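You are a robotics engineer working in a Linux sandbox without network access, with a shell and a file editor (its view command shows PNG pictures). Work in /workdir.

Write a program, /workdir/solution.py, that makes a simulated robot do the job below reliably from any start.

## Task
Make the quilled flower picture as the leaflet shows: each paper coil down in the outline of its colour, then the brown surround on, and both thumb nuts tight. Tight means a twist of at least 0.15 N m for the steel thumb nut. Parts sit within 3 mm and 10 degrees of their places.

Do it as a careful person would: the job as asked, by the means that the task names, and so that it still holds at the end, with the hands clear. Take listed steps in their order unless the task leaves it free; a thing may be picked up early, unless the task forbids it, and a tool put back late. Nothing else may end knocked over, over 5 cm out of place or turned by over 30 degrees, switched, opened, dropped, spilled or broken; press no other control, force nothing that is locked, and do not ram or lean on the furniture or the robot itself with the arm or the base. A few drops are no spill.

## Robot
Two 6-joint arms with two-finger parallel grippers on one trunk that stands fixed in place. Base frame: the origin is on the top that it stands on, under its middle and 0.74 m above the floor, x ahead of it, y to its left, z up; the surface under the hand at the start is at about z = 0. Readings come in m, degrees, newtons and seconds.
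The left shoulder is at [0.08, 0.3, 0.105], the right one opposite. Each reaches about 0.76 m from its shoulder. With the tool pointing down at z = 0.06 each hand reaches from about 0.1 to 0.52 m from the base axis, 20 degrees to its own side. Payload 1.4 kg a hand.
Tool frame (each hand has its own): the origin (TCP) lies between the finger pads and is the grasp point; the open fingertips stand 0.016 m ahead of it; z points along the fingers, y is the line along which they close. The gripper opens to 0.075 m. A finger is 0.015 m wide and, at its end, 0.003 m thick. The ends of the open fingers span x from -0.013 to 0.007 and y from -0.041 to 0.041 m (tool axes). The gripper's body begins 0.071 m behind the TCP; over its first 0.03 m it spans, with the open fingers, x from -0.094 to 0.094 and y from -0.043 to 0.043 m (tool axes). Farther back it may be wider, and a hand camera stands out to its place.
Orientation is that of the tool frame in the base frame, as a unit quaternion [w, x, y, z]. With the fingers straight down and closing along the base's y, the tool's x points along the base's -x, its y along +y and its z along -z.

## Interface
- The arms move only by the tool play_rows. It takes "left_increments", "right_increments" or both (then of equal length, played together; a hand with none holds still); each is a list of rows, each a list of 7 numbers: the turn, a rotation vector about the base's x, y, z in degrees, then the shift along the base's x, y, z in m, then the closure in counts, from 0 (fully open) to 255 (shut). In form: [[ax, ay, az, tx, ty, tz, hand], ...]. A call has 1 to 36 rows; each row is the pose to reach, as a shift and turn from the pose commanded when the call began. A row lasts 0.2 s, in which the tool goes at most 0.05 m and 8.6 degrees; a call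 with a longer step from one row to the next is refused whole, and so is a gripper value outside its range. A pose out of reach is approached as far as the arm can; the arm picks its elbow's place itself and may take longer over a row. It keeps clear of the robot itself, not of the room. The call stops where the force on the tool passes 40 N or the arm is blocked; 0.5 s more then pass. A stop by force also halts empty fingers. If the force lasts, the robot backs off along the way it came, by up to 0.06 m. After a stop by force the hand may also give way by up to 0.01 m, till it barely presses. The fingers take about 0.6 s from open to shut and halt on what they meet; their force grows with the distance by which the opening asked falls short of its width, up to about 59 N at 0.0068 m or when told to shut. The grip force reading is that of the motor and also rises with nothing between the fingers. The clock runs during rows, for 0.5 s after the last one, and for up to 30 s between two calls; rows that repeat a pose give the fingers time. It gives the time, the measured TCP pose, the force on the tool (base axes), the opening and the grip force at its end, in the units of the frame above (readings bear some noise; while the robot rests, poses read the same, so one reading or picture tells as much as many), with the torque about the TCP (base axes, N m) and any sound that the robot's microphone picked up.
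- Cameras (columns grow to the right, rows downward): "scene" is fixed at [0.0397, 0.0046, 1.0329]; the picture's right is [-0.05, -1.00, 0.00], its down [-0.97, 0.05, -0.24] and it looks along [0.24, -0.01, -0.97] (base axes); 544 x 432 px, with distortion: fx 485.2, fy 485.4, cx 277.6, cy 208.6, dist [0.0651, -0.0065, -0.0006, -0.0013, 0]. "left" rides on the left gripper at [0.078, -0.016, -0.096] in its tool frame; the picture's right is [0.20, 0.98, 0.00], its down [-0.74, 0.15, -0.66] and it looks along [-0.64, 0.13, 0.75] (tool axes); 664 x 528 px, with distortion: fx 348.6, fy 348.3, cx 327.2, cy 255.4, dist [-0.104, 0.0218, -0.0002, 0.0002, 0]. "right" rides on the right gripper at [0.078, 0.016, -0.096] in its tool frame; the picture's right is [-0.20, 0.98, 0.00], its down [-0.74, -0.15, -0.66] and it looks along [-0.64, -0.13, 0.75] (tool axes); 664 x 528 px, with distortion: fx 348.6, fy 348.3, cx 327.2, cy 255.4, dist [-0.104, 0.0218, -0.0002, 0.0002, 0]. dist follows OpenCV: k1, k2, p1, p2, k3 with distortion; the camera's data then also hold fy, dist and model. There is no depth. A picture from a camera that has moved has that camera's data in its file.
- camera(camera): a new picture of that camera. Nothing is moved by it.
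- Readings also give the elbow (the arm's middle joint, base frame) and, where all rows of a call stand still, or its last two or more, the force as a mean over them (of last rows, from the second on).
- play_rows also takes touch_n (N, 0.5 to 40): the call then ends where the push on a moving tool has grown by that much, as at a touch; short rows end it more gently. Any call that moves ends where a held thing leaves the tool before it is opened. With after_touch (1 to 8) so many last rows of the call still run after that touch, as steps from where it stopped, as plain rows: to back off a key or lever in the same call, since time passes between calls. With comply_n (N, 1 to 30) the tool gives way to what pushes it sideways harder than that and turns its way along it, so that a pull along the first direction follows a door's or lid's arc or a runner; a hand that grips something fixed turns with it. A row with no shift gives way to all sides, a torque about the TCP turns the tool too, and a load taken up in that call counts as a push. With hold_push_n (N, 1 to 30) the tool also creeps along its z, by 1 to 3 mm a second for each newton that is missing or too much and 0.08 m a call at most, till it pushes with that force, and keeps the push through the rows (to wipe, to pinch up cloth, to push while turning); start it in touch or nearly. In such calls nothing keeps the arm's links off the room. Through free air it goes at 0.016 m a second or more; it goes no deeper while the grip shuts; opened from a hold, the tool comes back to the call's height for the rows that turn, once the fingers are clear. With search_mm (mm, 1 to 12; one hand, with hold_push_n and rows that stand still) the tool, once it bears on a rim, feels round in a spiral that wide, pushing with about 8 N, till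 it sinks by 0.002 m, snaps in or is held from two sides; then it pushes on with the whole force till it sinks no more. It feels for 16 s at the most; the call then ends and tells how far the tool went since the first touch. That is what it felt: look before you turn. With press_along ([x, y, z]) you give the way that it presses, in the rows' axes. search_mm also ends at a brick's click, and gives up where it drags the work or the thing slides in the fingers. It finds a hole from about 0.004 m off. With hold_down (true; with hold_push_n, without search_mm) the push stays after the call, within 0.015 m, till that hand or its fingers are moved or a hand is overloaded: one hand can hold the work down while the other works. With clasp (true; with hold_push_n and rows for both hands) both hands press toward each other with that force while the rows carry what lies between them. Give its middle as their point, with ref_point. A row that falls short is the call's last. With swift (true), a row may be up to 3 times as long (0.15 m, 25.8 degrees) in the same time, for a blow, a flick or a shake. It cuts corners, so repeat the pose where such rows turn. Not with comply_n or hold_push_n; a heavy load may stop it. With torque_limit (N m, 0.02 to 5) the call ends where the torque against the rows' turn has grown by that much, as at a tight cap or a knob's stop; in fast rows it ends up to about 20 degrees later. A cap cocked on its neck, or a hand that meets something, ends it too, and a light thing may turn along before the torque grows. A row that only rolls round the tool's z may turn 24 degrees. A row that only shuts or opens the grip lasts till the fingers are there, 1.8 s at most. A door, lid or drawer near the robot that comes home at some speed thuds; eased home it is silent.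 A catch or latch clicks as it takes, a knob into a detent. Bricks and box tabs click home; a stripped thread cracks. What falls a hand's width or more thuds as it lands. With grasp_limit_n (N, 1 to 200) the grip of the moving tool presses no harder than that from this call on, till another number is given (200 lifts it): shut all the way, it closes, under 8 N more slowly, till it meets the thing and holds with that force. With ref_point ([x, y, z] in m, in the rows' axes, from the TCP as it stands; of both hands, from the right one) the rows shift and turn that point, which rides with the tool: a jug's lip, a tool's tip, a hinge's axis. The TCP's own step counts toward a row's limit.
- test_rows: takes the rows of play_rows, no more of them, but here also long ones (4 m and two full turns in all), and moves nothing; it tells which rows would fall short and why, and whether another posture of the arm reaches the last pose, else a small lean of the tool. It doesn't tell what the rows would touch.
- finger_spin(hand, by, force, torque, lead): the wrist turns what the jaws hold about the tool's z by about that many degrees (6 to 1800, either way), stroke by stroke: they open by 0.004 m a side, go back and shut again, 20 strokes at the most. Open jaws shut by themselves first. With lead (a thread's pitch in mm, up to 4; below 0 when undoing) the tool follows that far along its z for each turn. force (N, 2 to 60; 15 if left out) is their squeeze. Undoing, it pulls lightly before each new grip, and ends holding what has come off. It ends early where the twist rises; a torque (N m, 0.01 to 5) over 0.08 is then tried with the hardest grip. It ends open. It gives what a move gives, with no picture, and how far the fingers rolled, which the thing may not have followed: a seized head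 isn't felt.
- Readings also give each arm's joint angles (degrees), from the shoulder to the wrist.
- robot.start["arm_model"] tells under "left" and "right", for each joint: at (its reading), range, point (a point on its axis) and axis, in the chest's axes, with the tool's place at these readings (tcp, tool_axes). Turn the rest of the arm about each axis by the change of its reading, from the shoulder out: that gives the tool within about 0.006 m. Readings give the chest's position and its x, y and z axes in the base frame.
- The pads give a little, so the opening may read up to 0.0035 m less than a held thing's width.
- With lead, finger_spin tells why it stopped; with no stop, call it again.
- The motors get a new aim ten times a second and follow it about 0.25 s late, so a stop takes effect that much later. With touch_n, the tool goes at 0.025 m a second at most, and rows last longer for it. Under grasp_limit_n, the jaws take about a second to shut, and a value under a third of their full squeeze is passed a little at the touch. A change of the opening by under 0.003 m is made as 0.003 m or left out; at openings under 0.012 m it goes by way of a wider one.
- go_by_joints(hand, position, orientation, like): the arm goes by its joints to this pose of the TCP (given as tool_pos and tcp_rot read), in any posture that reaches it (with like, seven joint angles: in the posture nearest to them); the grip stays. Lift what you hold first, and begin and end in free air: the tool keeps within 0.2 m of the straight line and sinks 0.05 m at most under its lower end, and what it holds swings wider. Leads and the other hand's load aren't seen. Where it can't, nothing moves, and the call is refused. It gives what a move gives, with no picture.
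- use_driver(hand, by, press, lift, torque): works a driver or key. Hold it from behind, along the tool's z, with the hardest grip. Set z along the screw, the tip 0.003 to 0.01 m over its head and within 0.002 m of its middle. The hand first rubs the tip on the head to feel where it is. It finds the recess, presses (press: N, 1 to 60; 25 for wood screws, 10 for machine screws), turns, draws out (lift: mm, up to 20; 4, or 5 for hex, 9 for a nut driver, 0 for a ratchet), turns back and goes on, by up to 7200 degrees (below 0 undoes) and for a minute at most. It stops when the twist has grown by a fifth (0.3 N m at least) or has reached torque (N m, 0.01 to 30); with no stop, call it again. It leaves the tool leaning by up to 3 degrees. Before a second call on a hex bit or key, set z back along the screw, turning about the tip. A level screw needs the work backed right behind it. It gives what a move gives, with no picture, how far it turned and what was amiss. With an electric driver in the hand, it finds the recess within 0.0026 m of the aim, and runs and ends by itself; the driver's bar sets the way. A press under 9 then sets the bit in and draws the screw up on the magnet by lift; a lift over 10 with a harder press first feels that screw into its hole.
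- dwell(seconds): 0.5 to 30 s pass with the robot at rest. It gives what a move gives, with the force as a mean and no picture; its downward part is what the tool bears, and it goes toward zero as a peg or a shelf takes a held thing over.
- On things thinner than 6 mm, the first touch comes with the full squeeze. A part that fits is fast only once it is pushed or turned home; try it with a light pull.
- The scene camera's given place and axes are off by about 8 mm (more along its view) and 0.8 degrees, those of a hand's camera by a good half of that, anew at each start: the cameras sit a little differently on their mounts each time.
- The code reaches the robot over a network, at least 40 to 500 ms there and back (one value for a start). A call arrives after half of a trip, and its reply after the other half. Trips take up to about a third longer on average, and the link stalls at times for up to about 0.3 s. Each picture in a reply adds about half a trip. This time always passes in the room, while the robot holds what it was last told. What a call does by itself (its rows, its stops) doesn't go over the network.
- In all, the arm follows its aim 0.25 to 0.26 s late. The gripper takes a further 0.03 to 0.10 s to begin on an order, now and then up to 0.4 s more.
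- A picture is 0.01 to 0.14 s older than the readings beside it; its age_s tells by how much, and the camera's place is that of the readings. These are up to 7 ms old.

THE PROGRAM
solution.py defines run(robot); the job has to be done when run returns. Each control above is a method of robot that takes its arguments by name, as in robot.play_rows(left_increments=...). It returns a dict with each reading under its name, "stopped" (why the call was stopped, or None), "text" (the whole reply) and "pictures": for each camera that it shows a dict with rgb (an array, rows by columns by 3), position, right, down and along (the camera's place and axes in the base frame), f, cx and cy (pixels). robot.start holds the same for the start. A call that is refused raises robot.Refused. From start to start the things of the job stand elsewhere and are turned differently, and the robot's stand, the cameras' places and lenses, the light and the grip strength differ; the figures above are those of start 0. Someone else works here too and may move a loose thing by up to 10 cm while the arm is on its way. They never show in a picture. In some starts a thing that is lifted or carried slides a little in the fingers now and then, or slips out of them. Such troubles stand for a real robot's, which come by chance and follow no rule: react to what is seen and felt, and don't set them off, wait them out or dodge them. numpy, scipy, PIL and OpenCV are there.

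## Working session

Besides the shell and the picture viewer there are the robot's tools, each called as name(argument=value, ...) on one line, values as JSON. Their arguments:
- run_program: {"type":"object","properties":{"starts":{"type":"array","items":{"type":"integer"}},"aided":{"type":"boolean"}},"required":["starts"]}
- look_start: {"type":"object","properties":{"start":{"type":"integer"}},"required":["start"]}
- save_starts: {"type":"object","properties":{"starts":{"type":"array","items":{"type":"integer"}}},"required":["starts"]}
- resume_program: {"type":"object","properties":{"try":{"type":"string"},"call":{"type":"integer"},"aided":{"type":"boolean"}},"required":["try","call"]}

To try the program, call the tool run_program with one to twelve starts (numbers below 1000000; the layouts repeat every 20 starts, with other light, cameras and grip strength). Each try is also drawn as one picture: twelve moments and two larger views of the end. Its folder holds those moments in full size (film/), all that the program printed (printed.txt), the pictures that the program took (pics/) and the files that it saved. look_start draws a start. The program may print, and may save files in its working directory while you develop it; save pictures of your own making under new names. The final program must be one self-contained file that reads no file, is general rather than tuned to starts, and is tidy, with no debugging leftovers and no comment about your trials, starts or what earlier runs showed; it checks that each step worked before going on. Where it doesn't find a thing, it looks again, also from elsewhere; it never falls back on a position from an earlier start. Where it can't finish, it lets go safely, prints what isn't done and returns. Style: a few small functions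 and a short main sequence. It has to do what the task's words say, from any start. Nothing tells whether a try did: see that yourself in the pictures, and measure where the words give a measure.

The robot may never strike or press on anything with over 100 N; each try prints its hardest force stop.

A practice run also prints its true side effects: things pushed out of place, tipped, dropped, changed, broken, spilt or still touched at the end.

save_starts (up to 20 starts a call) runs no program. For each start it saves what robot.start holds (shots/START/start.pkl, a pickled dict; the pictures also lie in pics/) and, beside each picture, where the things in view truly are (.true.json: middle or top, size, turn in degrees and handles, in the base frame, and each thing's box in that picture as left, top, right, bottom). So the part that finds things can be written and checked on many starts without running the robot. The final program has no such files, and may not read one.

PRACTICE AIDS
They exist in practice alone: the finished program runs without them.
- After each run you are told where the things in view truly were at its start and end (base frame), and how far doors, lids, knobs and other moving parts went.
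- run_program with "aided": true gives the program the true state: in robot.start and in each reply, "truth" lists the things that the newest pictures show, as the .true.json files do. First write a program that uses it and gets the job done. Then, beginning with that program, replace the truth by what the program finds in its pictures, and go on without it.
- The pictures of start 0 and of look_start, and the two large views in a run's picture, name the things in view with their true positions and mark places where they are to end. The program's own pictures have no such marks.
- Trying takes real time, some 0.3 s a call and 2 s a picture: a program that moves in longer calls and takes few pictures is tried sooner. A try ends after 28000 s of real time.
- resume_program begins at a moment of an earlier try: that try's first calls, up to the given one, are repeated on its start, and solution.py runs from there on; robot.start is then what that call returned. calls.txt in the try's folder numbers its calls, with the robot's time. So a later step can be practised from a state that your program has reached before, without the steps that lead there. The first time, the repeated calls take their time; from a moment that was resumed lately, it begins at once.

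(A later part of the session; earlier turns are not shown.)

```bash
cd /workdir && cat src/c_arm.py src/d_things.py
```

```text
# ---------------------------------------------------------------- what stands in the way

class Ground:
    """A height map of the bench."""
    CELL, CORNER = 2, np.array([-600, -950])

    def __init__(self):
        self.map = np.zeros((600, 950), np.float32)

    def add(self, points, top, margin=0):
        cells = np.round((np.asarray(points)[:, :2] - self.CORNER) / self.CELL).astype(np.int32)
        hull = cv2.convexHull(np.ascontiguousarray(cells[:, ::-1]))
        mask = cv2.fillConvexPoly(np.zeros(self.map.shape, np.uint8), hull, 1)
        if margin:
            cv2.polylines(mask, [hull], True, 1, round(2 * margin / self.CELL))
        np.maximum(self.map, top, out=self.map, where=mask > 0)

    def height(self, points):
        cells = np.round((points[..., :2] - self.CORNER) / self.CELL).astype(int)
        return self.map[cells[..., 0].clip(0, self.map.shape[0] - 1), cells[..., 1].clip(0, self.map.shape[1] - 1)]

    def clearance(self, T, points):
        points = carried(T, points)
        return (points[..., 2] - self.height(points)).min(-1)

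    def hides(self, points, eye):
        rays = eye - points
        over = points + np.multiply.outer([1.5, 4, 7, 11, 16, 22, 30], rays / np.maximum(rays[:, 2:], 1))
        return (self.height(over) > over[..., 2]).any(0)

    def hit(self, view, pixel, above):
        """Where a pixel's ray first comes within a height of the ground."""
        ray = view.rays(pixel)[0]
        heights = np.arange(min(300, view.pose[2, 3] - 20), -1, -1.)
        points = view.pose[:3, 3] + np.outer((heights - view.pose[2, 3]) / min(ray[2], -.05), ray)
        return points[np.argmax(heights <= self.height(points) + above)]


def in_sight(marks, view, ground, distance):
    eye = view.pose[:3, 3]
    marks = marks[view.sees(marks[:, 0]) & (norm(marks[:, 0] - eye, axis=1) < distance)]
    return marks[~ground.hides(marks[:, 0], eye)]


# ---------------------------------------------------------------- the arms

UPPER_ARM, FOREARM, ELBOW_BEND = 264, 252.3, 13.76
CHAIN = (((0, 0, 0), 2, 0), ((20, 0, 0), 1, 0), ((0, 0, UPPER_ARM), 1, -ELBOW_BEND), ((0, 0, FOREARM), 1, ELBOW_BEND),
         ((0, 0, 73.7), 0, -90), ((0, 0, 0), 2, 0))
FLANGE = pose((44, 0, 166.7))
LOWEST, HIGHEST = np.array([(-110, -52, 25, -88, 2, -118), (110, 118, 156, 88, 178, 118)])
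DOWN = about(Y, 180)
FULL_OPENING, SHUT, CRUISE = 75, 255, 76


class Setback(Exception):
    """A step did not go as planned; the job goes on from what is seen then."""


def links(root, joints):
    chain = [np.broadcast_to(root, joints.shape[:-1] + (4, 4))]
    for i, (offset, axis, zero) in enumerate(CHAIN):
        chain.append(chain[-1] @ pose(offset, np.multiply.outer(joints[..., i] + zero, AXES[axis])))
    return chain + [chain[-1] @ FLANGE]


def joints_for(tool):
    """The joint angles for tool poses in the arm's own frame, and their least room to a limit."""
    wrist = tool @ inv(FLANGE)
    swing = np.arctan2(wrist[..., 1, 3], wrist[..., 0, 3])
    M = about(Z, -np.degrees(swing)) @ wrist
    pitch = np.arctan2(M[..., 0, 2], M[..., 2, 2]) % (2 * np.pi)
    out, up = M[..., 0, 3] - 20 - 73.7 * np.sin(pitch), M[..., 2, 3] - 73.7 * np.cos(pitch)
    bend = np.arccos(np.clip((out ** 2 + up ** 2 - UPPER_ARM ** 2 - FOREARM ** 2) / (2 * UPPER_ARM * FOREARM), -1, 1))
    lean = np.arctan2(out, up) - np.arctan2(FOREARM * np.sin(bend), UPPER_ARM + FOREARM * np.cos(bend))
    joints = np.degrees(np.stack([swing, lean, bend, pitch - lean - bend, np.arccos(np.clip(M[..., 1, 2], -1, 1)),
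                                  np.arctan2(M[..., 1, 0], M[..., 1, 1])], -1)) + (0, 0, ELBOW_BEND, -ELBOW_BEND, 0, 0)
    return joints, np.minimum(joints - LOWEST, HIGHEST - joints).min(-1)


class Arm:
    """An arm with its camera, and a filter for the gap between its readings and its true pose.

    The filter holds a twist of each link, each joint's sag and backlash, and a passing error of the tool."""
    LINK_DOUBT = [(20, 20, 8, .7, .7, 1.5)] + [np.r_[2, 2, 2, .3 + 2.7 * AXES[axis]] for _, axis, _ in CHAIN]
    PASSING = np.array([.6, .6, .6, .15, .15, .15])

    def __init__(self, robot, side, base):
        self.robot, self.side, self.base = robot, side, base
        self.outward = 1 if side == "left" else -1
        self.root = base @ pose((60, 300 * self.outward, 105))
        self.state = np.zeros(60)
        self.covariance = np.diag(np.r_[np.ravel(self.LINK_DOUBT), [.57] * 6, [.17] * 6, self.PASSING] ** 2)
        self.joints, self.backlash = None, np.zeros(6)
        self.closure, self.tint, self.parked, self.load = 0, np.zeros(2), False, None
        self.trim, self.dead_ends = np.zeros(6), []
        self.take_readings(robot.start)
        self.mount = inv(self.read) @ base @ View(robot.start["pictures"][side]).pose
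        self.mount_covariance = spread(4.5, .35) ** 2

    def take_readings(self, reply):
        w, x, y, z = reply[self.side + "_tcp_rot"]
        turn = Rotation.from_quat([x, y, z, w]).as_rotvec(degrees=True)
        self.aim = self.read = self.base @ pose(1000 * np.array(reply[self.side + "_tool_pos"]), turn)
        self.opening = 1000 * reply[self.side + "_grip_width"]
        joints = np.delete(reply[self.side + "_joint angles"], 2)
        if self.side == "left":
            joints = joints * (-1, 1, 1, 1, -1, -1) + (0, 0, 0, 0, 180, 0)
        if self.joints is not None:
            self.backlash = np.clip(self.backlash + (joints - self.joints) / .2, -1, 1)
            self.forget(.15 + norm(joints - self.joints) / 25)
        self.joints, self.reply = joints, reply

    def forget(self, amount):
        keep = np.r_[np.ones(54), np.full(6, np.exp(-amount))]
        self.state *= keep
        self.covariance *= np.outer(keep, keep)
        self.covariance[54:, 54:] += np.diag((1 - keep[-1] ** 2) * self.PASSING ** 2)

    def effects(self, joints):
        """How each entry of the filter's state twists the tool."""
        *chain, tool = links(self.root, joints)
        twists = np.zeros(joints.shape[:-1] + (7, 6, 6))
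        for i, link in enumerate(chain):
            twists[..., i, :3, :3] = twists[..., i, 3:, 3:] = link[..., :3, :3]
            twists[..., i, :3, 3:] = np.radians(np.cross(link[..., :3, :3], (tool - link)[..., :3, 3:], axis=-2))
        jacobian = np.stack([twists[..., i + 1, :, 3 + axis] for i, (_, axis, _) in enumerate(CHAIN)], -1)
        masses = ((1.2, chain[2], chain[3], 2), (1, chain[3], chain[4], 3), (.5, chain[5], chain[5], 4),
                  (.9, chain[6], tool, 6))
        torque = np.stack([sum(-.0098 * kg * np.cross(jacobian[..., 3:, j], ((a + b) / 2 - chain[j + 1])[..., :3, 3])[..., 2]
                               for kg, a, b, link in masses if link > j) for j in range(6)], -1)
        return np.concatenate([*np.moveaxis(twists, -3, 0), jacobian * torque[..., None, :], jacobian * self.backlash,
                               np.broadcast_to(np.eye(6), jacobian.shape)], -1)

    @property
    def tool(self):
        return nudge(self.read, self.effects(self.joints) @ self.state)

    def solve(self, tool):
        """The readings and joint angles that truly give these tool poses, and the room to the limits."""
        read = tool
        for _ in range(3):
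            joints = joints_for(inv(self.root) @ read)[0]
            read = nudge(tool, -self.effects(joints) @ self.state)
        return (read,) + joints_for(inv(self.root) @ read)

    # ---- looking

    def picture(self):
        view = View(self.robot.camera(camera=self.side)["pictures"][self.side], self.tint)
        self.place_camera(view)
        return view

    def place_camera(self, view):
        view.pose, view.hidden[:] = self.mount, 0
        for points in finger(1, self.opening), finger(-1, self.opening):
            for part in points[points[:, 2] >= TIP - 30], points[points[:, 2] <= TIP - 30]:
                view.cover(view.hidden, part, 2.5)
        view.cover(view.hidden, lattice((-3, -90), (-55, 55), (-61, -95)), 2)
        view.pose = self.tool @ self.mount

    def measure_mount(self, view):
        """Finds where the camera truly sits on the hand, from the fingers' outline."""
        best = best_fit(track(view.log[..., 0], lambda T, points: view.project(points, T), finger_marks(self.opening),
                              self.mount @ pose(depth * Z), np.linalg.cholesky(self.mount_covariance), 40)
                        for depth in np.arange(-2, 3) * np.sqrt(self.mount_covariance[2, 2]))
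        if best.found.mean() < .6:
            return False
        self.mount, self.mount_covariance = best.pose, best.covariance + spread(.3, .02) ** 2
        self.place_camera(view)
        return True

    def locate_camera(self, view, landmarks, ground, start=None):
        """Matches the landmarks in a picture and teaches the filter; tells whether that worked."""
        tool, effects = self.tool, self.effects(self.joints)
        expected = effects @ self.covariance @ effects.T
        fit = Fit(tool if start is None else start, expected, np.zeros(1, bool), 0)
        for reach in np.clip(8 + 5 * np.sqrt(np.trace(expected[:3, :3])), 12, 40), 12, 12:
            view.pose = fit.pose @ self.mount
            marks = in_sight(landmarks, view, ground, 450)
            if len(marks) < 40 or fit.found.mean() > .7:
                break
            fit = track(view.log[..., 2], lambda T, points: view.project(points, T @ self.mount), marks, fit.pose,
                        np.linalg.cholesky(expected), reach, 5)
        worked = fit.found.sum() > 30 and fit.found.mean() > .45
        if worked:
            gain = self.covariance @ effects.T @ inv(expected)
            self.state += gain @ gap(tool, fit.pose)
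            self.covariance -= gain @ (expected - fit.covariance) @ gain.T
        view.pose = self.tool @ self.mount
        return worked

    # ---- moving

    def play(self, reads, **options):
        """Plays rows toward these readings; False where a torque limit ended them.

        The trim makes up for the mean amount by which friction leaves the free tool off its command."""
        twists, axes = gap(self.aim, np.array(reads)), self.base[:3, :3]
        rows = np.column_stack([twists[:, 3:] @ axes, twists[:, :3] @ axes / 1000, np.full(len(reads), self.closure)])
        try:
            reply = self.robot.play_rows(**{self.side + "_increments": rows.tolist()}, **options)
        except self.robot.Refused as refusal:
            raise Setback(f"a move was refused: {refusal}") from None
        self.take_readings(reply)
        stopped = reply["stopped"] or "out of reach" * ("out of reach" in reply["text"])
        if stopped:
            self.trim = np.zeros(6)
            if "torque" in stopped:
                return False
            raise Setback(f"the {self.side} arm stopped: {stopped}")
        short = gap(reads[-1], self.read)
        change = .3 * short * (norm((short + self.trim)[:3]) < 2.5)
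        self.aim, self.trim = nudge(reads[-1], change), self.trim + change
        return True

    def follow(self, path, pace):
        """Goes through tool poses in straight legs of at most pace mm a row; an end not reached is noted."""
        rows, self.parked = [self.aim], False
        for read, step in zip(self.solve(np.array(path))[0], np.broadcast_to(pace, len(path))):
            twist = gap(rows[-1], read)
            count = int(max(norm(twist[:3]) / step, norm(twist[3:]) / 7.5)) + 1
            rows.extend(nudge(rows[-1], np.outer(np.arange(1, count + 1) / count, twist)))
        self.dead_ends.append(path[-1])
        for part in np.array_split(np.array(rows[1:] + rows[-1:]), (len(rows) + 22) // 23):
            self.play(part)
        self.dead_ends.pop()

    def glide(self, tool, pace=8):
        self.follow([tool], pace)

    def lifted(self, tools):
        """The poses raised to cruising height, leaning outward as far as the reach demands."""
        tools = raised(tools, np.maximum(0, CRUISE - (tools @ pose(TIP * Z))[:, 2, 3]))
        axes = unit(np.cross((tools - self.root)[:, :3, 3], Z))
        options = nudge(tools, np.multiply.outer(np.arange(0, 31, 3), np.hstack([0 * axes, axes])))
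        return options[np.minimum(self.solve(options)[2], 2).argmax(0), np.arange(len(tools))]

    def rise(self):
        self.glide(self.lifted(self.tool[None])[0])

    def route(self, stations):
        """Tool poses along straight lines between joint angles."""
        joints = np.vstack([np.linspace(a, b, int(np.abs(b - a).sum() / 14) + 2)[1:]
                            for a, b in zip(stations, stations[1:])])
        return self.lifted(nudge(links(self.root, joints)[-1], self.effects(joints) @ self.state))

    def travel(self, tool, ground, opening=None):
        """Rises, crosses at cruising height, drawn in if something is in the way, and comes down."""
        if opening is not None:
            self.set_opening(opening)
        ends = self.lifted(np.array([self.tool, tool]))
        first, last = self.solve(ends)[1]
        tucked = [np.array([end[0], 0, 95, 78, 90, end[5]]) for end in (first, last)]
        routes = [self.route([first, *via, last]) for via in ([], tucked[:1], tucked[1:], tucked)]
        points = hand(max(self.opening, opening or 0))
        route = max(routes, key=lambda tools: min(ground.clearance(tools, points).min(), 0))
        self.follow([ends[0], *route, tool], [12] + [35] * len(route) + [12])

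    def set_opening(self, opening):
        """Sets the opening for the next move."""
        self.closure = SHUT * (1 - min(opening / FULL_OPENING, 1))

    def open_to(self, opening):
        self.set_opening(opening)
        self.play([self.aim] * 2)

    def grip(self, force, width):
        self.closure = SHUT
        self.play([self.aim] * 3, grasp_limit_n=force)
        if not width - 7 < self.opening < width + 4:
            raise Setback("the part isn't properly between the fingers")


# ---------------------------------------------------------------- finding the parts

class Thing:
    """A part; rough until a hand has seen it close. While it is carried, held is its pose in the tool."""

    def __init__(self, colour, T, rough=True):
        self.colour, self.shape, self.pose, self.rough, self.held = colour, SHAPES[colour], T, rough, None

    @property
    def corners(self):
        return carried(self.pose, self.shape.corners)

    @property
    def upright(self):
        return slant(self.pose) < 50


FLIP = about(X, 180)


def resting(shape, T, level):
    """The poses lowered until the shape stands on a level."""
    return raised(T, level - carried(T, shape.corners)[..., 2].min(-1))


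def fit_outline(view, shape, blob, unknown, ground):
    """Distinct resting poses whose silhouettes fit a blob, each with its misfit and doubt, the best first."""
    extent = (blob @ COMPASS.T).max(0) + .3
    may_go_on = sample(cv2.dilate(unknown, disc(7)), blob[(blob @ COMPASS.T).argmax(0)]) > 0
    middle = (blob.min(0) + blob.max(0)) / 2
    spot = ground.hit(view, middle, shape.height / 2)
    noise = .4 + .25 * view.scale(spot)

    def misses(T):
        over = (view.project(carried(T, shape.corners)) @ COMPASS.T).max(-2) - extent
        return over * np.where(over > 0, np.where(may_go_on, .15, .6), 1) / noise

    yaws = about(Z, np.arange(0, 360, 30))
    turns = np.vstack([yaws[:1 if shape.round else 12], yaws @ about(X, 90) @ about(Z, 2 * shape.belly)])
    levels = np.unique(ground.height(spot + at_height(lattice((-14, 0, 14), (-14, 0, 14)), 0)))
    starts = np.vstack([resting(shape, pose(view.on_level(middle, level + 10)[0]) @ turns, level) for level in levels])
    options = []
    for penalty, sink, lean in ((0, .3, .7), (30, 4, 20))[:len(levels)]:
        poses, _, _, costs = settle(misses, starts, spread((8, 8, sink), (lean, lean, 20)), rounds=7, soft=3)
        sunk = ground.clearance(poses, .6 * shape.corners) - .2 * shape.height
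        costs += penalty + np.minimum((sunk / (2 + sink)) ** 2, 30)
        for _ in range(3):
            best = poses[costs.argmin()]
            options.append((costs.min(), best, spread((1, 1, sink), (lean / 2, lean / 2, 3))))
            costs[norm(carried(poses, shape.corners)[:, :, None] - carried(best, shape.corners), axis=3)
                  .min(2).max(1) < 2.5] = np.inf
    return sorted((option for option in options if option[0] < np.inf), key=lambda option: option[0])


def fit_spiral(view, shape, T, doubt, reach):
    """Fits a coil's face both ways up, as given and flipped; the way its spiral runs tells which is right."""
    starts = T @ about(Z, shape.twists[::2 if shape.round else 1])
    return [best_fit(track_face(view, shape, start @ flip, doubt, reach) for start in starts) for flip in (np.eye(4), FLIP)]


def fit_coil(view, shape, blob, unknown, ground, top=Z):
    """A blob's best pose and its misfit; where the spiral doesn't tell, the upper face is the one nearer to top."""
    options, judged = fit_outline(view, shape, blob, unknown, ground), []
    for cost, T, doubt in options:
        T = T if T[:3, 2] @ top > 0 else T @ FLIP
        if view.scale(T[:3, 3]) > 1 and cost < options[0][0] + 100:
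            facing = np.clip((abs(T[:3, 2] @ unit(view.pose[:3, 3] - T[:3, 3])) - .2) / .3, 0, 1)
            given, flipped = fit_spiral(view, shape, T, doubt, 2.5)
            fit = flipped if flipped.score > max(given.score + .1, .3) else given
            cost -= 250 * facing * (fit.score - .3)
            T = fit.pose if fit.score > .3 else T
        judged.append((cost, T))
    return min(judged, key=lambda option: option[0])


def nut_faces(view, ground, centre, radius):
    """Places near a centre where a grey disc with a black hole lies, the clearest first."""
    xs, ys = (np.arange(-r - 12, r + 12, 1.5) + c for c, r in zip(centre[:2], np.broadcast_to(radius, 2)))
    points = at_height(lattice(xs, ys), centre[2]).reshape(len(xs), len(ys), 3)
    pixels = view.project(points)
    grey, tinge = sample(view.grey, pixels), norm(sample(view.chroma, pixels), axis=-1)
    ring = np.round(5.2 * COMPASS[::2]).astype(int)
    greys, tinges = (np.array([np.roll(image, step, (0, 1)) for step in ring]) for image in (grey, tinge))
    score = (np.minimum(np.sort(greys, 0)[1] - cv2.blur(grey, (2, 2)), .7) - 2 * greys.std(0)
             - 2 * np.maximum(tinges.mean(0) - .15, 0) - 2 * np.maximum(np.median(grey) - .35 - greys.mean(0), 0))
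    score = cv2.GaussianBlur(score, (0, 0), .6) - .02 * grey + .1
    peaks = (score == cv2.dilate(score, disc(15))) & (score > .25) & view.sees(points)
    return [ground.hit(view, pixels[i, j], NUT.height) - NUT.height / 2 * Z
            for i, j in sorted(np.argwhere(peaks), key=lambda peak: -score[tuple(peak)])]


def fit_nut(view, ground, was):
    """The pose of a nut about where it was, by its hole or else by its face; or None."""
    for spot in nut_faces(view, ground, was[:3, 3] + 7 * Z, 25):
        fit = track_thing(view, dark_disc((0, 0), 3, 7), pose(spot), spread((3, 3, 0), 0), 3)
        if fit.score > .5:
            return fit.pose
    fit = track_face(view, NUT, was, spread((3, 3, 0), 0), 8)
    return fit.pose if fit.score > NUT.clear else None


def fit_place(view, shape, home):
    """The pose of a nut on its stud or a coil in its outline, or None; and whether it sits as it should."""
    if shape is NUT:
        fit = best_fit(track_face(view, NUT, raised(home, -sunk), spread((.3, .3, 2), 0), 2) for sunk in (0, 3, 6))
        return (fit.pose, True) if fit.score > NUT.clear else (None, False)
    leans = at_height(np.vstack([12 * COMPASS[::4], 25 * COMPASS[::2]]), 0)
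    askew = np.vstack([resting(shape, home @ pose(turn=leans), PANEL_TOP), raised(home, [shape.depth])])
    for starts in home[None], askew, home[None] @ FLIP:
        starts = (starts[:, None] @ about(Z, shape.twists[::2 if shape.round else 1])).reshape(-1, 4, 4)
        fit = best_fit(track_face(view, shape, start, spread(3, (6, 6, 15)), 5) for start in starts)
        if fit.score > shape.clear:
            face, due = (carried(T, shape.height / 2 * Z[None]) for T in (fit.pose, home))
            aside = norm(view.on_level(view.project(face), due[0, 2]) - due)
            return fit.pose, slant(fit.pose) < 6.5 and aside < 2.2 and fit.pose[2, 3] < home[2, 3] + 4.5
    return None, False


def track_surround(view, start, doubt, reach, from_y=-np.inf):
    """Fits the surround's silhouette, which is redder than all that lies round it."""
    eye, marks = (inv(start) @ view.pose)[:2, 3], []
    for polygon in PANEL, WINDOW[::-1]:
        for a, b in zip(polygon, np.roll(polygon, -1, 0)):
            wall_shows = np.linalg.det([b - a, eye - a]) < 0
            marks += [edge(at_height([a, b], -6 if wall_shows else 6), STEP, 3, flank=.5)] * int(min(a[1], b[1]) > from_y)
    return track_thing(view, np.vstack(marks), start, doubt, reach, view.redness, 3)


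def fit_surround(view, ground, was):
    """The surround's pose, or None; where it lies about flat on what is under it, it is taken to lie just so."""
    doubt, shifts = spread(4, 1.5), pose(lattice((-7, 0, 7), (-7, 0, 7), [0]))
    fit = best_fit(track_surround(view, start, doubt, 5) for start in shifts @ was)
    if fit.found.mean() < .55:
        turns = pose(turn=lattice(*[np.arange(-7.5, 8, 2.5)] * 2, [0])) @ about(Z, yaw_of(was))
        starts = (pose(lattice(was[0, 3:], was[1, 3:], np.arange(22, 60, 6)))[:, None] @ turns).reshape(-1, 4, 4)
        starts = starts[np.abs(ground.clearance(starts, SURROUND.corners) - 10) < 15]
        fit = best_fit([fit] + [track_surround(view, start, doubt, 12) for start in starts])
    fit = track_surround(view, fit.pose, doubt, 2)
    flat = pose(fit.pose[:3, 3], yaw_of(fit.pose) * Z)
    height = ground.clearance(flat, SURROUND.corners)
    if abs(height) < 3.5 and slant(fit.pose) < 2.5:
        fit = track_surround(view, raised(flat, -height), spread((1, 1, 0), (0, 0, .5)), 2)
    note("surround", fit.found.mean(), fit.score, gap(np.eye(4), fit.pose))
    return fit.pose if fit.found.mean() > .4 else None


def fit_bar(view, was):
    """Fits the surround from close by: its place by the first hole, its turn by that hole's bar."""
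    hole = track_thing(view, dark_disc(STUDS[0], 3.8, 6), was, spread((1.5, .7, 0), 0), 5)
    start, doubt = hole.pose if hole.score > .7 else was, np.zeros((6, 6))
    doubt[:, 5] = np.r_[start[:3, :3] @ np.radians(np.cross(SURROUND.handle, Z)), start[:3, 2]] / 2
    fit = track_surround(view, start, doubt, 3, from_y=0)
    note("  bar", hole.score, fit.found.mean(), gap(was, start)[:2], gap(was, fit.pose)[3:].round(2).tolist())
    return fit._replace(score=max(hole.score, fit.found.mean()))


def find_surround(view):
    """The surround's pose from a picture of the whole bench, or None."""
    cells = at_height(lattice(np.arange(-320, 320, 4), np.arange(-560, 560, 4)), 30).reshape(160, -1, 3)
    redness = sample(view.chroma, view.project(cells))[..., 0] - SURROUND_REDNESS
    redness = (np.where(redness < .25, redness.clip(-.06, .06), -.06) * view.sees(cells)).astype(np.float32)
    yaws, matches = np.arange(-90, 90, 3), []
    for turn in about(Z, yaws):
        local = np.abs(at_height(lattice(*[np.arange(-172, 173, 4)] * 2), 0) @ turn[:3, :2]).reshape(87, 87, 2)
        wood, band = ((local < PANEL[2] + wide).all(2) & (local > WINDOW[2] - wide).any(2) for wide in (0, 12))
        matches.append(cv2.filter2D(redness, -1, wood / wood.sum() - (band & ~wood) / (band & ~wood).sum()))
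    k, i, j = np.unravel_index(np.argmax(matches), np.shape(matches))
    fit = track_surround(view, pose(cells[i, j], yaws[k] * Z), spread((4, 4, 1), (.3, .3, 2)), 5)
    return fit.pose if matches[k][i, j] > .03 and fit.found.mean() > .3 else None
```

```bash
cd /workdir && cat src/e_bench.py src/f_plan.py
```

```text
# ---------------------------------------------------------------- the bench

LEAFLET_FOOT, LEAFLET_WIDTH, LEAFLET_SLOPE = 230, 420, 2.0
WORK_AREA = np.array([(-260, -540), (330, 430)])
SEARCH_SPOTS = [(0, 0)] + [(x, y) for y in (-130, -280, -420, 130, 300) for x in (-110, 40, 170)]
COUNTS = Counter([place.colour for place in FLOWER + NUTS] + ["brown"])


def first_sight(robot):
    """The newest readings, a scene picture and the camera's true pose; draws the hands back if they hide the flower."""
    reply = shown = robot.start
    for _ in range(4):
        view = View(shown["pictures"]["scene"])
        camera = find_flower(view)
        if camera is not None:
            return reply, view, camera
        back = [[0, 0, 0, -.02 * row, 0, 0, 0] for row in (1, 2, 3, 3)]
        reply = robot.play_rows(left_increments=back, right_increments=back)
        shown = robot.camera(camera="scene")
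    raise Setback("the flower is not in sight")


class Bench:
    """All that is known of the room: the arms, the loose things and what is already in its place."""

    def __init__(self, robot):
        self.robot, self.things, self.placed, self.tried = robot, [], {}, set()
        self.panel, self.tint = pose(), np.zeros(2)
        reply, view, self.camera = first_sight(robot)
        base = self.camera @ inv(view.pose)
        self.base = about(Z, yaw_of(base)) @ pose(-np.r_[inv(base)[:2, 3], 0])
        self.arms = [Arm(robot, side, self.base) for side in ("left", "right")]
        for arm in self.arms:
            arm.take_readings(reply)
        self.map_fixtures(-450, 450)

    def map_fixtures(self, leaflet_right, leaflet_left):
        self.fixed = ground = Ground()
        ground.add(BOARD, BOARD_TOP)
        ground.add(PANEL, PANEL_TOP)
        for part in rectangle(-114, 114, -20, 20), rectangle(-20, 20, -124, 124):
            ground.add(part, 25)
        for place in FLOWER:
            ground.add(rim_of(place, 3, 0), RIM_TOP)
        for stud in STUDS:
            ground.add(stud + 3.5 * COMPASS, STUD_TOP)
        for y in 190, 340:
            ground.add(rectangle(-105, 105, y - 6, y + 6), BATTEN_TOP)
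        for x in range(0, 134, 4):
            ground.add(rectangle(LEAFLET_FOOT + x, 440, leaflet_right, leaflet_left), 8 + LEAFLET_SLOPE * x)
        for centre, radius in [(self.base[:2, 3], 60)] + [(arm.root[:2, 3], 48) for arm in self.arms]:
            ground.add(centre + radius * COMPASS, 400)
        ground.add(rectangle(-600, 600, -950, -620), 600)
        ground.add(rectangle(440, 600, -950, 950), 600)
        ground.add(rectangle(-200, 600, 435, 950), 125)

    def ground(self, without=None, margin=0):
        ground = Ground()
        ground.map[:] = self.fixed.map
        for thing in self.things + list(self.placed.values()):
            for part in [] if thing is without else thing.shape.parts:
                part = carried(thing.pose, part)
                ground.add(part, part[:, 2].max(), margin and margin + 2 * thing.rough)
        return ground

    def park(self, arm):
        """Folds an arm out to its side, as far as there is room."""
        if not arm.parked:
            tools = arm.root @ about(Z, arm.outward * np.arange(75, -1, -15)) @ pose((180, 0, 50)) @ DOWN
            ground = self.ground()
            free = ground.clearance(tools, hand(FULL_OPENING)) > 0
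            arm.travel(tools[free.argmax() if free.any() else -1], ground)
            arm.parked = True

    def take(self, arm=None):
        """Parks all arms but this one."""
        for other in self.arms:
            if other is not arm:
                self.park(other)
        return arm

    @property
    def landmarks(self):
        marks = PANEL_MARKS.copy()
        marks[:, :3] = carried(self.panel, marks[:, :3])
        return np.vstack([GRID_MARKS, marks])

    def look(self, arm):
        """A picture that updates the hand's pose and that of the panel, which has some play in its holder."""
        view, ground = arm.picture(), self.ground()
        arm.locate_camera(view, self.landmarks, ground)
        fit = track_thing(view, in_sight(PANEL_MARKS, view, ground, 220), self.panel,
                          spread((.5, .5, 0), (0, 0, .3)), 2, view.log[..., 2], 3)
        if fit.found.sum() > 50 and fit.found.mean() > .6:
            self.panel = fit.pose
        return view

    def scene(self):
        view = View(self.robot.camera(camera="scene")["pictures"]["scene"], self.tint)
        view.pose = self.camera
        return view

    def board_tint(self, view):
        """A camera's colour cast, from the bare board in its picture."""
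        points = at_height(lattice(np.arange(-80, 200, 12.5), np.arange(-387, 150, 12.5)), BOARD_TOP)
        points = points[view.sees(points) & ~self.ground().hides(points, view.pose[:3, 3])]
        return np.median(sample(view.chroma, view.project(points)), 0) - BOARD_CHROMA if len(points) > 20 else 0

    def measure_room(self):
        """Fixes the scene camera's pose and colour cast, and finds where the leaflet stands."""
        self.take()
        view = self.scene()
        self.camera = view.pose = track(view.log[..., 2], lambda T, points: view.project(points, T),
                                        in_sight(self.landmarks, view, self.ground(), 2000), view.pose,
                                        spread(15, 1.5), 6).pose
        self.tint = self.tint + self.board_tint(view)
        view, ys = self.scene(), np.arange(-500, 500, 2.)
        sheet = np.array([[(LEAFLET_FOOT + 6 + z / LEAFLET_SLOPE, y, z) for y in ys] for z in range(0, 90, 3)])
        pixels = view.project(sheet)
        white = (norm(sample(view.chroma, pixels), axis=-1) < .15) & (sample(view.grey, pixels) > 4.8)
        middle = ys[np.convolve(np.minimum(white.mean(0), .15), np.ones(LEAFLET_WIDTH // 2), "same").argmax()]
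        self.map_fixtures(middle - LEAFLET_WIDTH / 2 - 12, middle + LEAFLET_WIDTH / 2 + 12)
        self.survey(view, SHAPES)

    def go_see(self, spot, distance, yaw=0.0, arms=None, opening=FULL_OPENING):
        """Points a hand at a spot, turned by about yaw from straight out; gives the arm that does it."""
        choices, ground, options = lattice(yaw + np.arange(-90, 91, 15), np.arange(0, 46, 5)), self.ground(), []
        for arm in arms or self.arms:
            out = spot - arm.root[:3, 3]
            tools = (pose(spot, np.degrees(np.arctan2(out[1], out[0])) * Z) @ about(Y, -choices[:, 1])
                     @ about(Z, choices[:, 0]) @ DOWN @ pose((-10, 0, -distance)))
            costs = effort(arm, tools, ground, FULL_OPENING) + np.abs(choices - (yaw, 0)) @ (.2, .3) + 8 * arm.parked
            options.append((costs.min(), arm, tools[costs.argmin()]))
        cost, arm, tool = min(options, key=lambda option: option[0])
        if cost == np.inf:
            raise Setback("that spot can't be looked at")
        self.take(arm).travel(tool, ground, opening)
        return arm

    def calibrate(self, arm):
        """Looks at the flower from several sides until the hand knows its fingers and its place."""
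        fingers = places = 0
        for yaw, distance, opening in ((0, 150, 75), (60, 130, 45), (-60, 110, 30), (30, 170, 60), (-30, 120, 50)):
            self.go_see(np.array([-10, 0, PANEL_TOP]), distance, yaw, [arm], opening)
            view = arm.picture()
            fingers += arm.measure_mount(view)
            camera = None if places else find_flower(view)
            if places or camera is not None:
                start = None if places else camera @ inv(arm.mount)
                located = arm.locate_camera(view, self.landmarks, self.ground(), start)
                arm.tint = arm.tint + located * self.board_tint(view)
                places += located
            if fingers >= 2 and places >= 3:
                break
        return fingers > 0 and places > 0

    # ---- loose things

    def occupied(self, view, place):
        """Whether a close picture shows a coil that hides part of its outline's rim."""
        rim = view.project(carried(self.panel, rim_of(place, 2.2, RIM_TOP)))
        hidden = sample(view.coloured(place.colour), rim).mean()
        return view.scale(place.pose[:3, 3]) > 1.4 and view.sees(place.pose[None, :3, 3], 30).all() and hidden > .1

    def painted(self, view, colour):
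        """A mask of the panel's own patches of a colour, and of coils that are in place."""
        mask = np.zeros_like(view.hidden)
        for place in FLOWER:
            if place.colour == colour and not self.occupied(view, place):
                view.cover(mask, np.vstack([rim_of(place, 1.5, z) for z in (PANEL_TOP, RIM_TOP)]), 1)
        for thing in self.placed.values():
            view.cover(mask, thing.corners, 2)
        for stem in STEMS if colour == "green" else []:
            view.cover(mask, at_height(np.array(stem), PANEL_TOP), 1 + 2 * view.scale(np.zeros(3)))
        return mask

    def in_work_area(self, spot):
        inside = (WORK_AREA[0] < spot[:2]).all() and (spot[:2] < WORK_AREA[1]).all()
        return inside and spot[2] < (62 if spot[0] < LEAFLET_FOOT else 15)

    def coil_blobs(self, view, colour, scale):
        """Blobs of a colour that may be a loose coil, with their places, and a mask of what can't be told."""
        unknown = self.painted(view, colour) | view.hidden
        found = []
        for blob in blobs(view.coloured(colour) & ~unknown, 1 + 3.5 * scale):
            spot = self.fixed.hit(view, blob.mean(0), 10)
            size = len(blob) / view.scale(spot) ** 2 / (SHAPES[colour].length * SHAPES[colour].width)
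            vivid = np.percentile(norm(sample(view.chroma, blob), axis=1), 85) > 1.3 * HUES[colour][2]
            if self.in_work_area(spot) and .25 < size < 4 and vivid:
                found.append((blob, spot))
        unknown[[0, -1]] = unknown[:, [0, -1]] = 1
        return found, unknown

    def loose(self, colour):
        return [thing for thing in self.things if thing.colour == colour]

    def sightings(self, view, colour):
        """Poses of the loose things of a colour that a picture shows, the clearest first."""
        if colour == "brown":
            return [T for T in [find_surround(view)] if T is not None]
        if colour == "steel":
            frames = [HOME] + [thing.pose for thing in self.loose("brown")]
            holes = carried(np.array(frames), SURROUND.feet).reshape(-1, 3)
            spots = nut_faces(view, self.fixed, np.r_[WORK_AREA.mean(0), 30], np.ptp(WORK_AREA, axis=0) / 2)
            return [pose(spot) for spot in spots if self.in_work_area(spot) and norm((holes - spot)[:, :2], axis=1).min() > 9]
        found, unknown = self.coil_blobs(view, colour, view.scale(view.on_level(view.middle, 25)[0]))
        fits = [fit_coil(view, SHAPES[colour], blob, unknown, self.fixed) for blob, _ in found]
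        return [T for _, T in sorted(fits, key=lambda fit: fit[0])]

    def survey(self, view, colours):
        """Adds what a picture newly shows; things that are out of sight are kept."""
        for colour in colours:
            count, known = COUNTS[colour] - sum(place.colour == colour for place in self.placed), self.loose(colour)
            seen = [next((thing for thing in known if apart(thing.pose, T) < 14), Thing(colour, T))
                    for T in (self.sightings(view, colour) if count else [])]
            self.things = [thing for thing in self.things if thing not in known] + list(dict.fromkeys(seen + known))[:count]

    def fit_near(self, view, thing):
        """The pose of a thing that lies about where it was, or None."""
        was, ground = thing.pose, self.ground(thing)
        if thing.shape is SURROUND:
            return fit_surround(view, ground, was)
        if thing.shape is NUT:
            return fit_nut(view, ground, was)
        for place in FLOWER:
            if place.colour == thing.colour and apart(place.pose, was) < 12:
                T = fit_place(view, thing.shape, self.panel @ place.pose)[0]
                if T is not None:
                    return T
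        found, unknown = self.coil_blobs(view, thing.colour, view.scale(was[:3, 3]))
        close = [blob for blob, spot in found if apart(pose(spot), was) < 30]
        return fit_coil(view, thing.shape, max(close, key=len), unknown, ground, was[:3, 2])[1] if close else None

    def observe(self, arm, thing):
        """Takes a close look at a thing; it is forgotten if it isn't about where it was."""
        T = self.fit_near(self.look(arm), thing)
        if T is None:
            self.things.remove(thing)
            raise Setback(f"the {thing.colour} part is not where it was")
        thing.pose, thing.rough = T, False

    def find(self, colour, home):
        """The loose thing of a colour nearest to home; looks again with the arms away, and with the hands."""
        if len(self.loose(colour)) < COUNTS[colour] - sum(place.colour == colour for place in self.placed):
            self.take()
        self.survey(self.scene(), [other for other in SHAPES if other != "brown" or colour == "brown"])
        for spot in at_height(np.array(SEARCH_SPOTS), BOARD_TOP):
            if not self.loose(colour):
                self.survey(self.look(self.go_see(spot, 170)), [colour])
        if not self.loose(colour):
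            raise Setback(f"no {colour} part is in sight")
        return min(self.loose(colour), key=lambda thing: apart(thing.pose, home))

    def inspect(self, place):
        """Looks, if need be from several sides, what is in a place; tells whether it sits as it should."""
        found = None
        for yaw in 0, 45, -45:
            view = self.look(self.go_see(place.pose[:3, 3], 55, yaw))
            T, sits = fit_place(view, place.shape, self.panel @ place.pose)
            note("inspect", place.colour, sits, None if T is None else gap(self.panel @ place.pose, T)[:3], None if T is None else slant(T))
            if T is not None:
                found = T
            elif found is None and place.shape is not NUT and self.occupied(view, place):
                found = raised(place.pose, place.shape.depth)
            if sits:
                break
        self.placed.pop(place, None)
        if found is not None:
            self.things = [thing for thing in self.things if thing.colour != place.colour or apart(thing.pose, found) > 16]
            if sits:
                self.placed[place] = Thing(place.colour, self.panel @ place.pose, rough=False)
            else:
                self.things.insert(0, Thing(place.colour, found))
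        return sits


# ---------------------------------------------------------------- planning grasps

PLAY, HOVER, ROLL = 12, 13, (40, -32)
Grasps = namedtuple("Grasps", "tools width costs rolls")
Move = namedtuple("Move", "cost arm tool width release final")


def effort(arm, tools, ground, opening):
    """How awkward tool poses are for an arm; infinite where it can't reach or the hand would hit something."""
    costs = np.full(tools.shape[:-2], np.inf)
    likely = joints_for(inv(arm.root) @ tools)[1] > -12
    likely[likely] = ground.clearance(tools[likely], hand(opening)) > .5
    if likely.any():
        room = arm.solve(tools[likely])[2]
        costs[likely] = np.where(room > 2.5, np.maximum(0, 12 - room), np.inf)
    for end in arm.dead_ends:
        costs += 40 * near(tools, end, 35, 25)
    return costs


def on_side(thing):
    return 50 <= slant(thing.pose) < 130


def grasps(thing, turn, tilts, floor):
    """Tool poses, in the thing's frame, that pinch it with level jaws, floor mm above its lowest point.

    At turn 0 the jaws close across a flat thing, or on the faces of one that lies on its side.
    A positive tilt lowers the camera."""
    across = thing.pose[:3, 2 if on_side(thing) else 1]
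    headings = np.degrees(np.arctan2(across[1], across[0])) + turn + np.array([-90, 90])
    if thing.shape.round and not on_side(thing):
        headings = np.arange(0, 360, 20)
    choices = lattice(headings, tilts)
    tools = about(Z, choices[:, 0]) @ DOWN @ about(Y, -choices[:, 1]) @ pose((1, 0, 5 - TIP))
    spans = tools[:, :3, 1] @ (thing.corners - thing.pose[:3, 3]).T
    touching = [np.exp(side - side.max(1, keepdims=True)) for side in (spans, -spans)]
    places = sum(weights @ thing.corners / weights.sum(1, keepdims=True) for weights in touching) / 2
    places[:, 2] = thing.corners[:, 2].min() + floor - carried(tools, finger(1, 0))[..., 2].min(1)
    return Grasps(inv(thing.pose) @ pose(places) @ tools, np.ptp(spans, axis=1).max(), .2 * np.abs(choices[:, 1]),
                  np.zeros(len(tools)))


def carrying_grasps(thing):
    """All grasps that will do to move a thing somewhere else."""
    turns = {0: 0} if thing.shape.round and not on_side(thing) else {0: 0, 90: 8, 14: 12, -14: 12, 78: 14, 102: 14,
                                                                    66: 20, 114: 20}
    sets = [(grasps(thing, turn, range(-30, 41, 10), floor), cost + floor)
            for turn, cost in turns.items() for floor in (3, 7, 11)]
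    return [found._replace(costs=found.costs + cost) for found, cost in sets]


def useful_grasps(thing):
    """The grasps that bring a thing on: into its place if it is upright, else a quarter roll toward that."""
    if thing.upright:
        found = grasps(thing, 0, (-10, 0, 10, 20), thing.shape.floor)
        return found._replace(costs=3 * found.costs)
    found = grasps(thing, 90, ROLL, 3)
    rolls = np.resize([ROLL[0] - ROLL[1], ROLL[1] - ROLL[0]], len(found.tools))
    after = slant(thing.pose @ found.tools @ about(Y, rolls) @ inv(found.tools))
    return found._replace(costs=np.where(after < slant(thing.pose) - 40, 8 * (rolls < 0), np.inf), rolls=rolls)


def ending_efforts(bench, arm, thing, found, goals):
    """For each grasp and goal, the effort of letting the thing go there."""
    if not thing.upright:
        return np.zeros((len(found.tools), 1))
    tools = goals @ found.tools[:, None]
    costs = effort(arm, raised(tools, np.reshape((0, thing.shape.depth + HOVER), (2, 1, 1))), bench.ground(thing),
                   found.width + 7)
    return costs.max(0) + .03 * np.abs(arm.solve(tools)[1][..., 5])


def free_spots(bench, ground):
    """Level places with room round them, those near both arms first."""
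    spots = at_height(lattice(np.arange(-230, 190, 15), np.arange(-330, 200, 15)), 0)
    spots[:, 2] = ground.height(spots)
    inner, outer = (ground.height(spots[:, None] + at_height(np.vstack([r * COMPASS for r in radii]), 0)) - spots[:, 2:]
                    for radii in ((8, 16, 24), (32, 42)))
    spots = spots[(np.abs(inner).max(1) == 0) & (outer.max(1) <= 12) & (spots[:, 2] <= PANEL_TOP)]
    spots = spots[np.argsort(norm(spots - carried(bench.base, np.array([(260, 0, 0)])), axis=1))]
    chosen = []
    for spot in spots:
        if len(chosen) < 30 and all(norm(spot - other) > 35 for other in chosen):
            chosen.append(spot)
    return np.array(chosen)


def best_set_down(bench, arm, thing, grasp, width, roll, goals):
    """Where and how to put a thing down, rolled in the hand, so that the step after is easy: cost and pose."""
    ground = bench.ground(thing, 2)
    spots, yaws = free_spots(bench, ground), about(Z, np.arange(0, 360, 30))

    def laid(angle):
        T = thing.pose @ grasp @ about(Y, angle) @ inv(grasp)
        T[:3, 3] = 0
        return (pose(spots)[:, None] @ yaws @ resting(thing.shape, T, .5)).reshape(-1, 4, 4)

    releases, rests = laid(roll), laid(90 * np.sign(roll))
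    costs = effort(arm, releases @ grasp, ground, width + PLAY)
    costs += np.repeat(.15 * np.arange(len(spots)) + 4 * (spots[:, 2] == 0), len(yaws))
    usable = np.argsort(costs)[:min(200, np.isfinite(costs).sum())]
    if not len(usable):
        return np.inf, None
    then = Thing(thing.colour, rests[usable[0]])
    found, outlook = useful_grasps(then), np.full(len(usable), 60.)
    for other in bench.arms:
        ends = found.costs + ending_efforts(bench, other, then, found, goals).min(1)
        best = np.argsort(ends, kind="stable")[:6]
        starts = effort(other, rests[usable, None] @ found.tools[best], ground, found.width + PLAY + 4)
        outlook = np.minimum(outlook, (1.5 * starts + ends[best]).min(1) + 2 * (other is not arm))
    costs = costs[usable] + outlook
    return costs.min(), releases[usable[costs.argmin()]]


def ranked_picks(bench, thing, sets):
    """The grasps that some arm can take, the easiest first."""
    ground, picks = bench.ground(thing, 2), []
    for arm in bench.arms:
        for found in sets:
            tools = thing.pose @ found.tools
            way = np.minimum(.1 * np.abs(gap(arm.tool, tools)).sum(1), 8) + 3 * arm.parked
            costs = found.costs + way + effort(arm, tools, ground, found.width + PLAY)
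            picks += [(costs[i], arm, found, i) for i in np.flatnonzero(costs < np.inf)]
    return sorted(picks, key=lambda pick: pick[0])


def plan(bench, thing, goal):
    """The best next move: straight to a goal if possible, else a roll, else a carry to a better spot."""
    goals = goal @ about(Z, thing.shape.twists)
    useful, moves = useful_grasps(thing), []
    picks = ranked_picks(bench, thing, [useful] if abs((slant(thing.pose) + 45) % 90 - 45) < 8 else [])
    if thing.upright:
        ends = {arm: ending_efforts(bench, arm, thing, useful, goals) for arm in bench.arms}
        moves = [Move(cost + ends[arm][i].min(), arm, thing.pose @ useful.tools[i], useful.width,
                      goals[ends[arm][i].argmin()], True) for cost, arm, _, i in picks]
        picks = []
    for _ in range(2):
        for cost, arm, found, i in picks[:4]:
            more, release = best_set_down(bench, arm, thing, found.tools[i], found.width, found.rolls[i], goals)
            moves.append(Move(cost + more + 40, arm, thing.pose @ found.tools[i], found.width, release, False))
        best = min(moves, key=lambda move: move.cost, default=None)
        if best and best.cost < np.inf:
            return best
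        picks = ranked_picks(bench, thing, carrying_grasps(thing))
    raise Setback(f"the {thing.colour} part can't be grasped")
```

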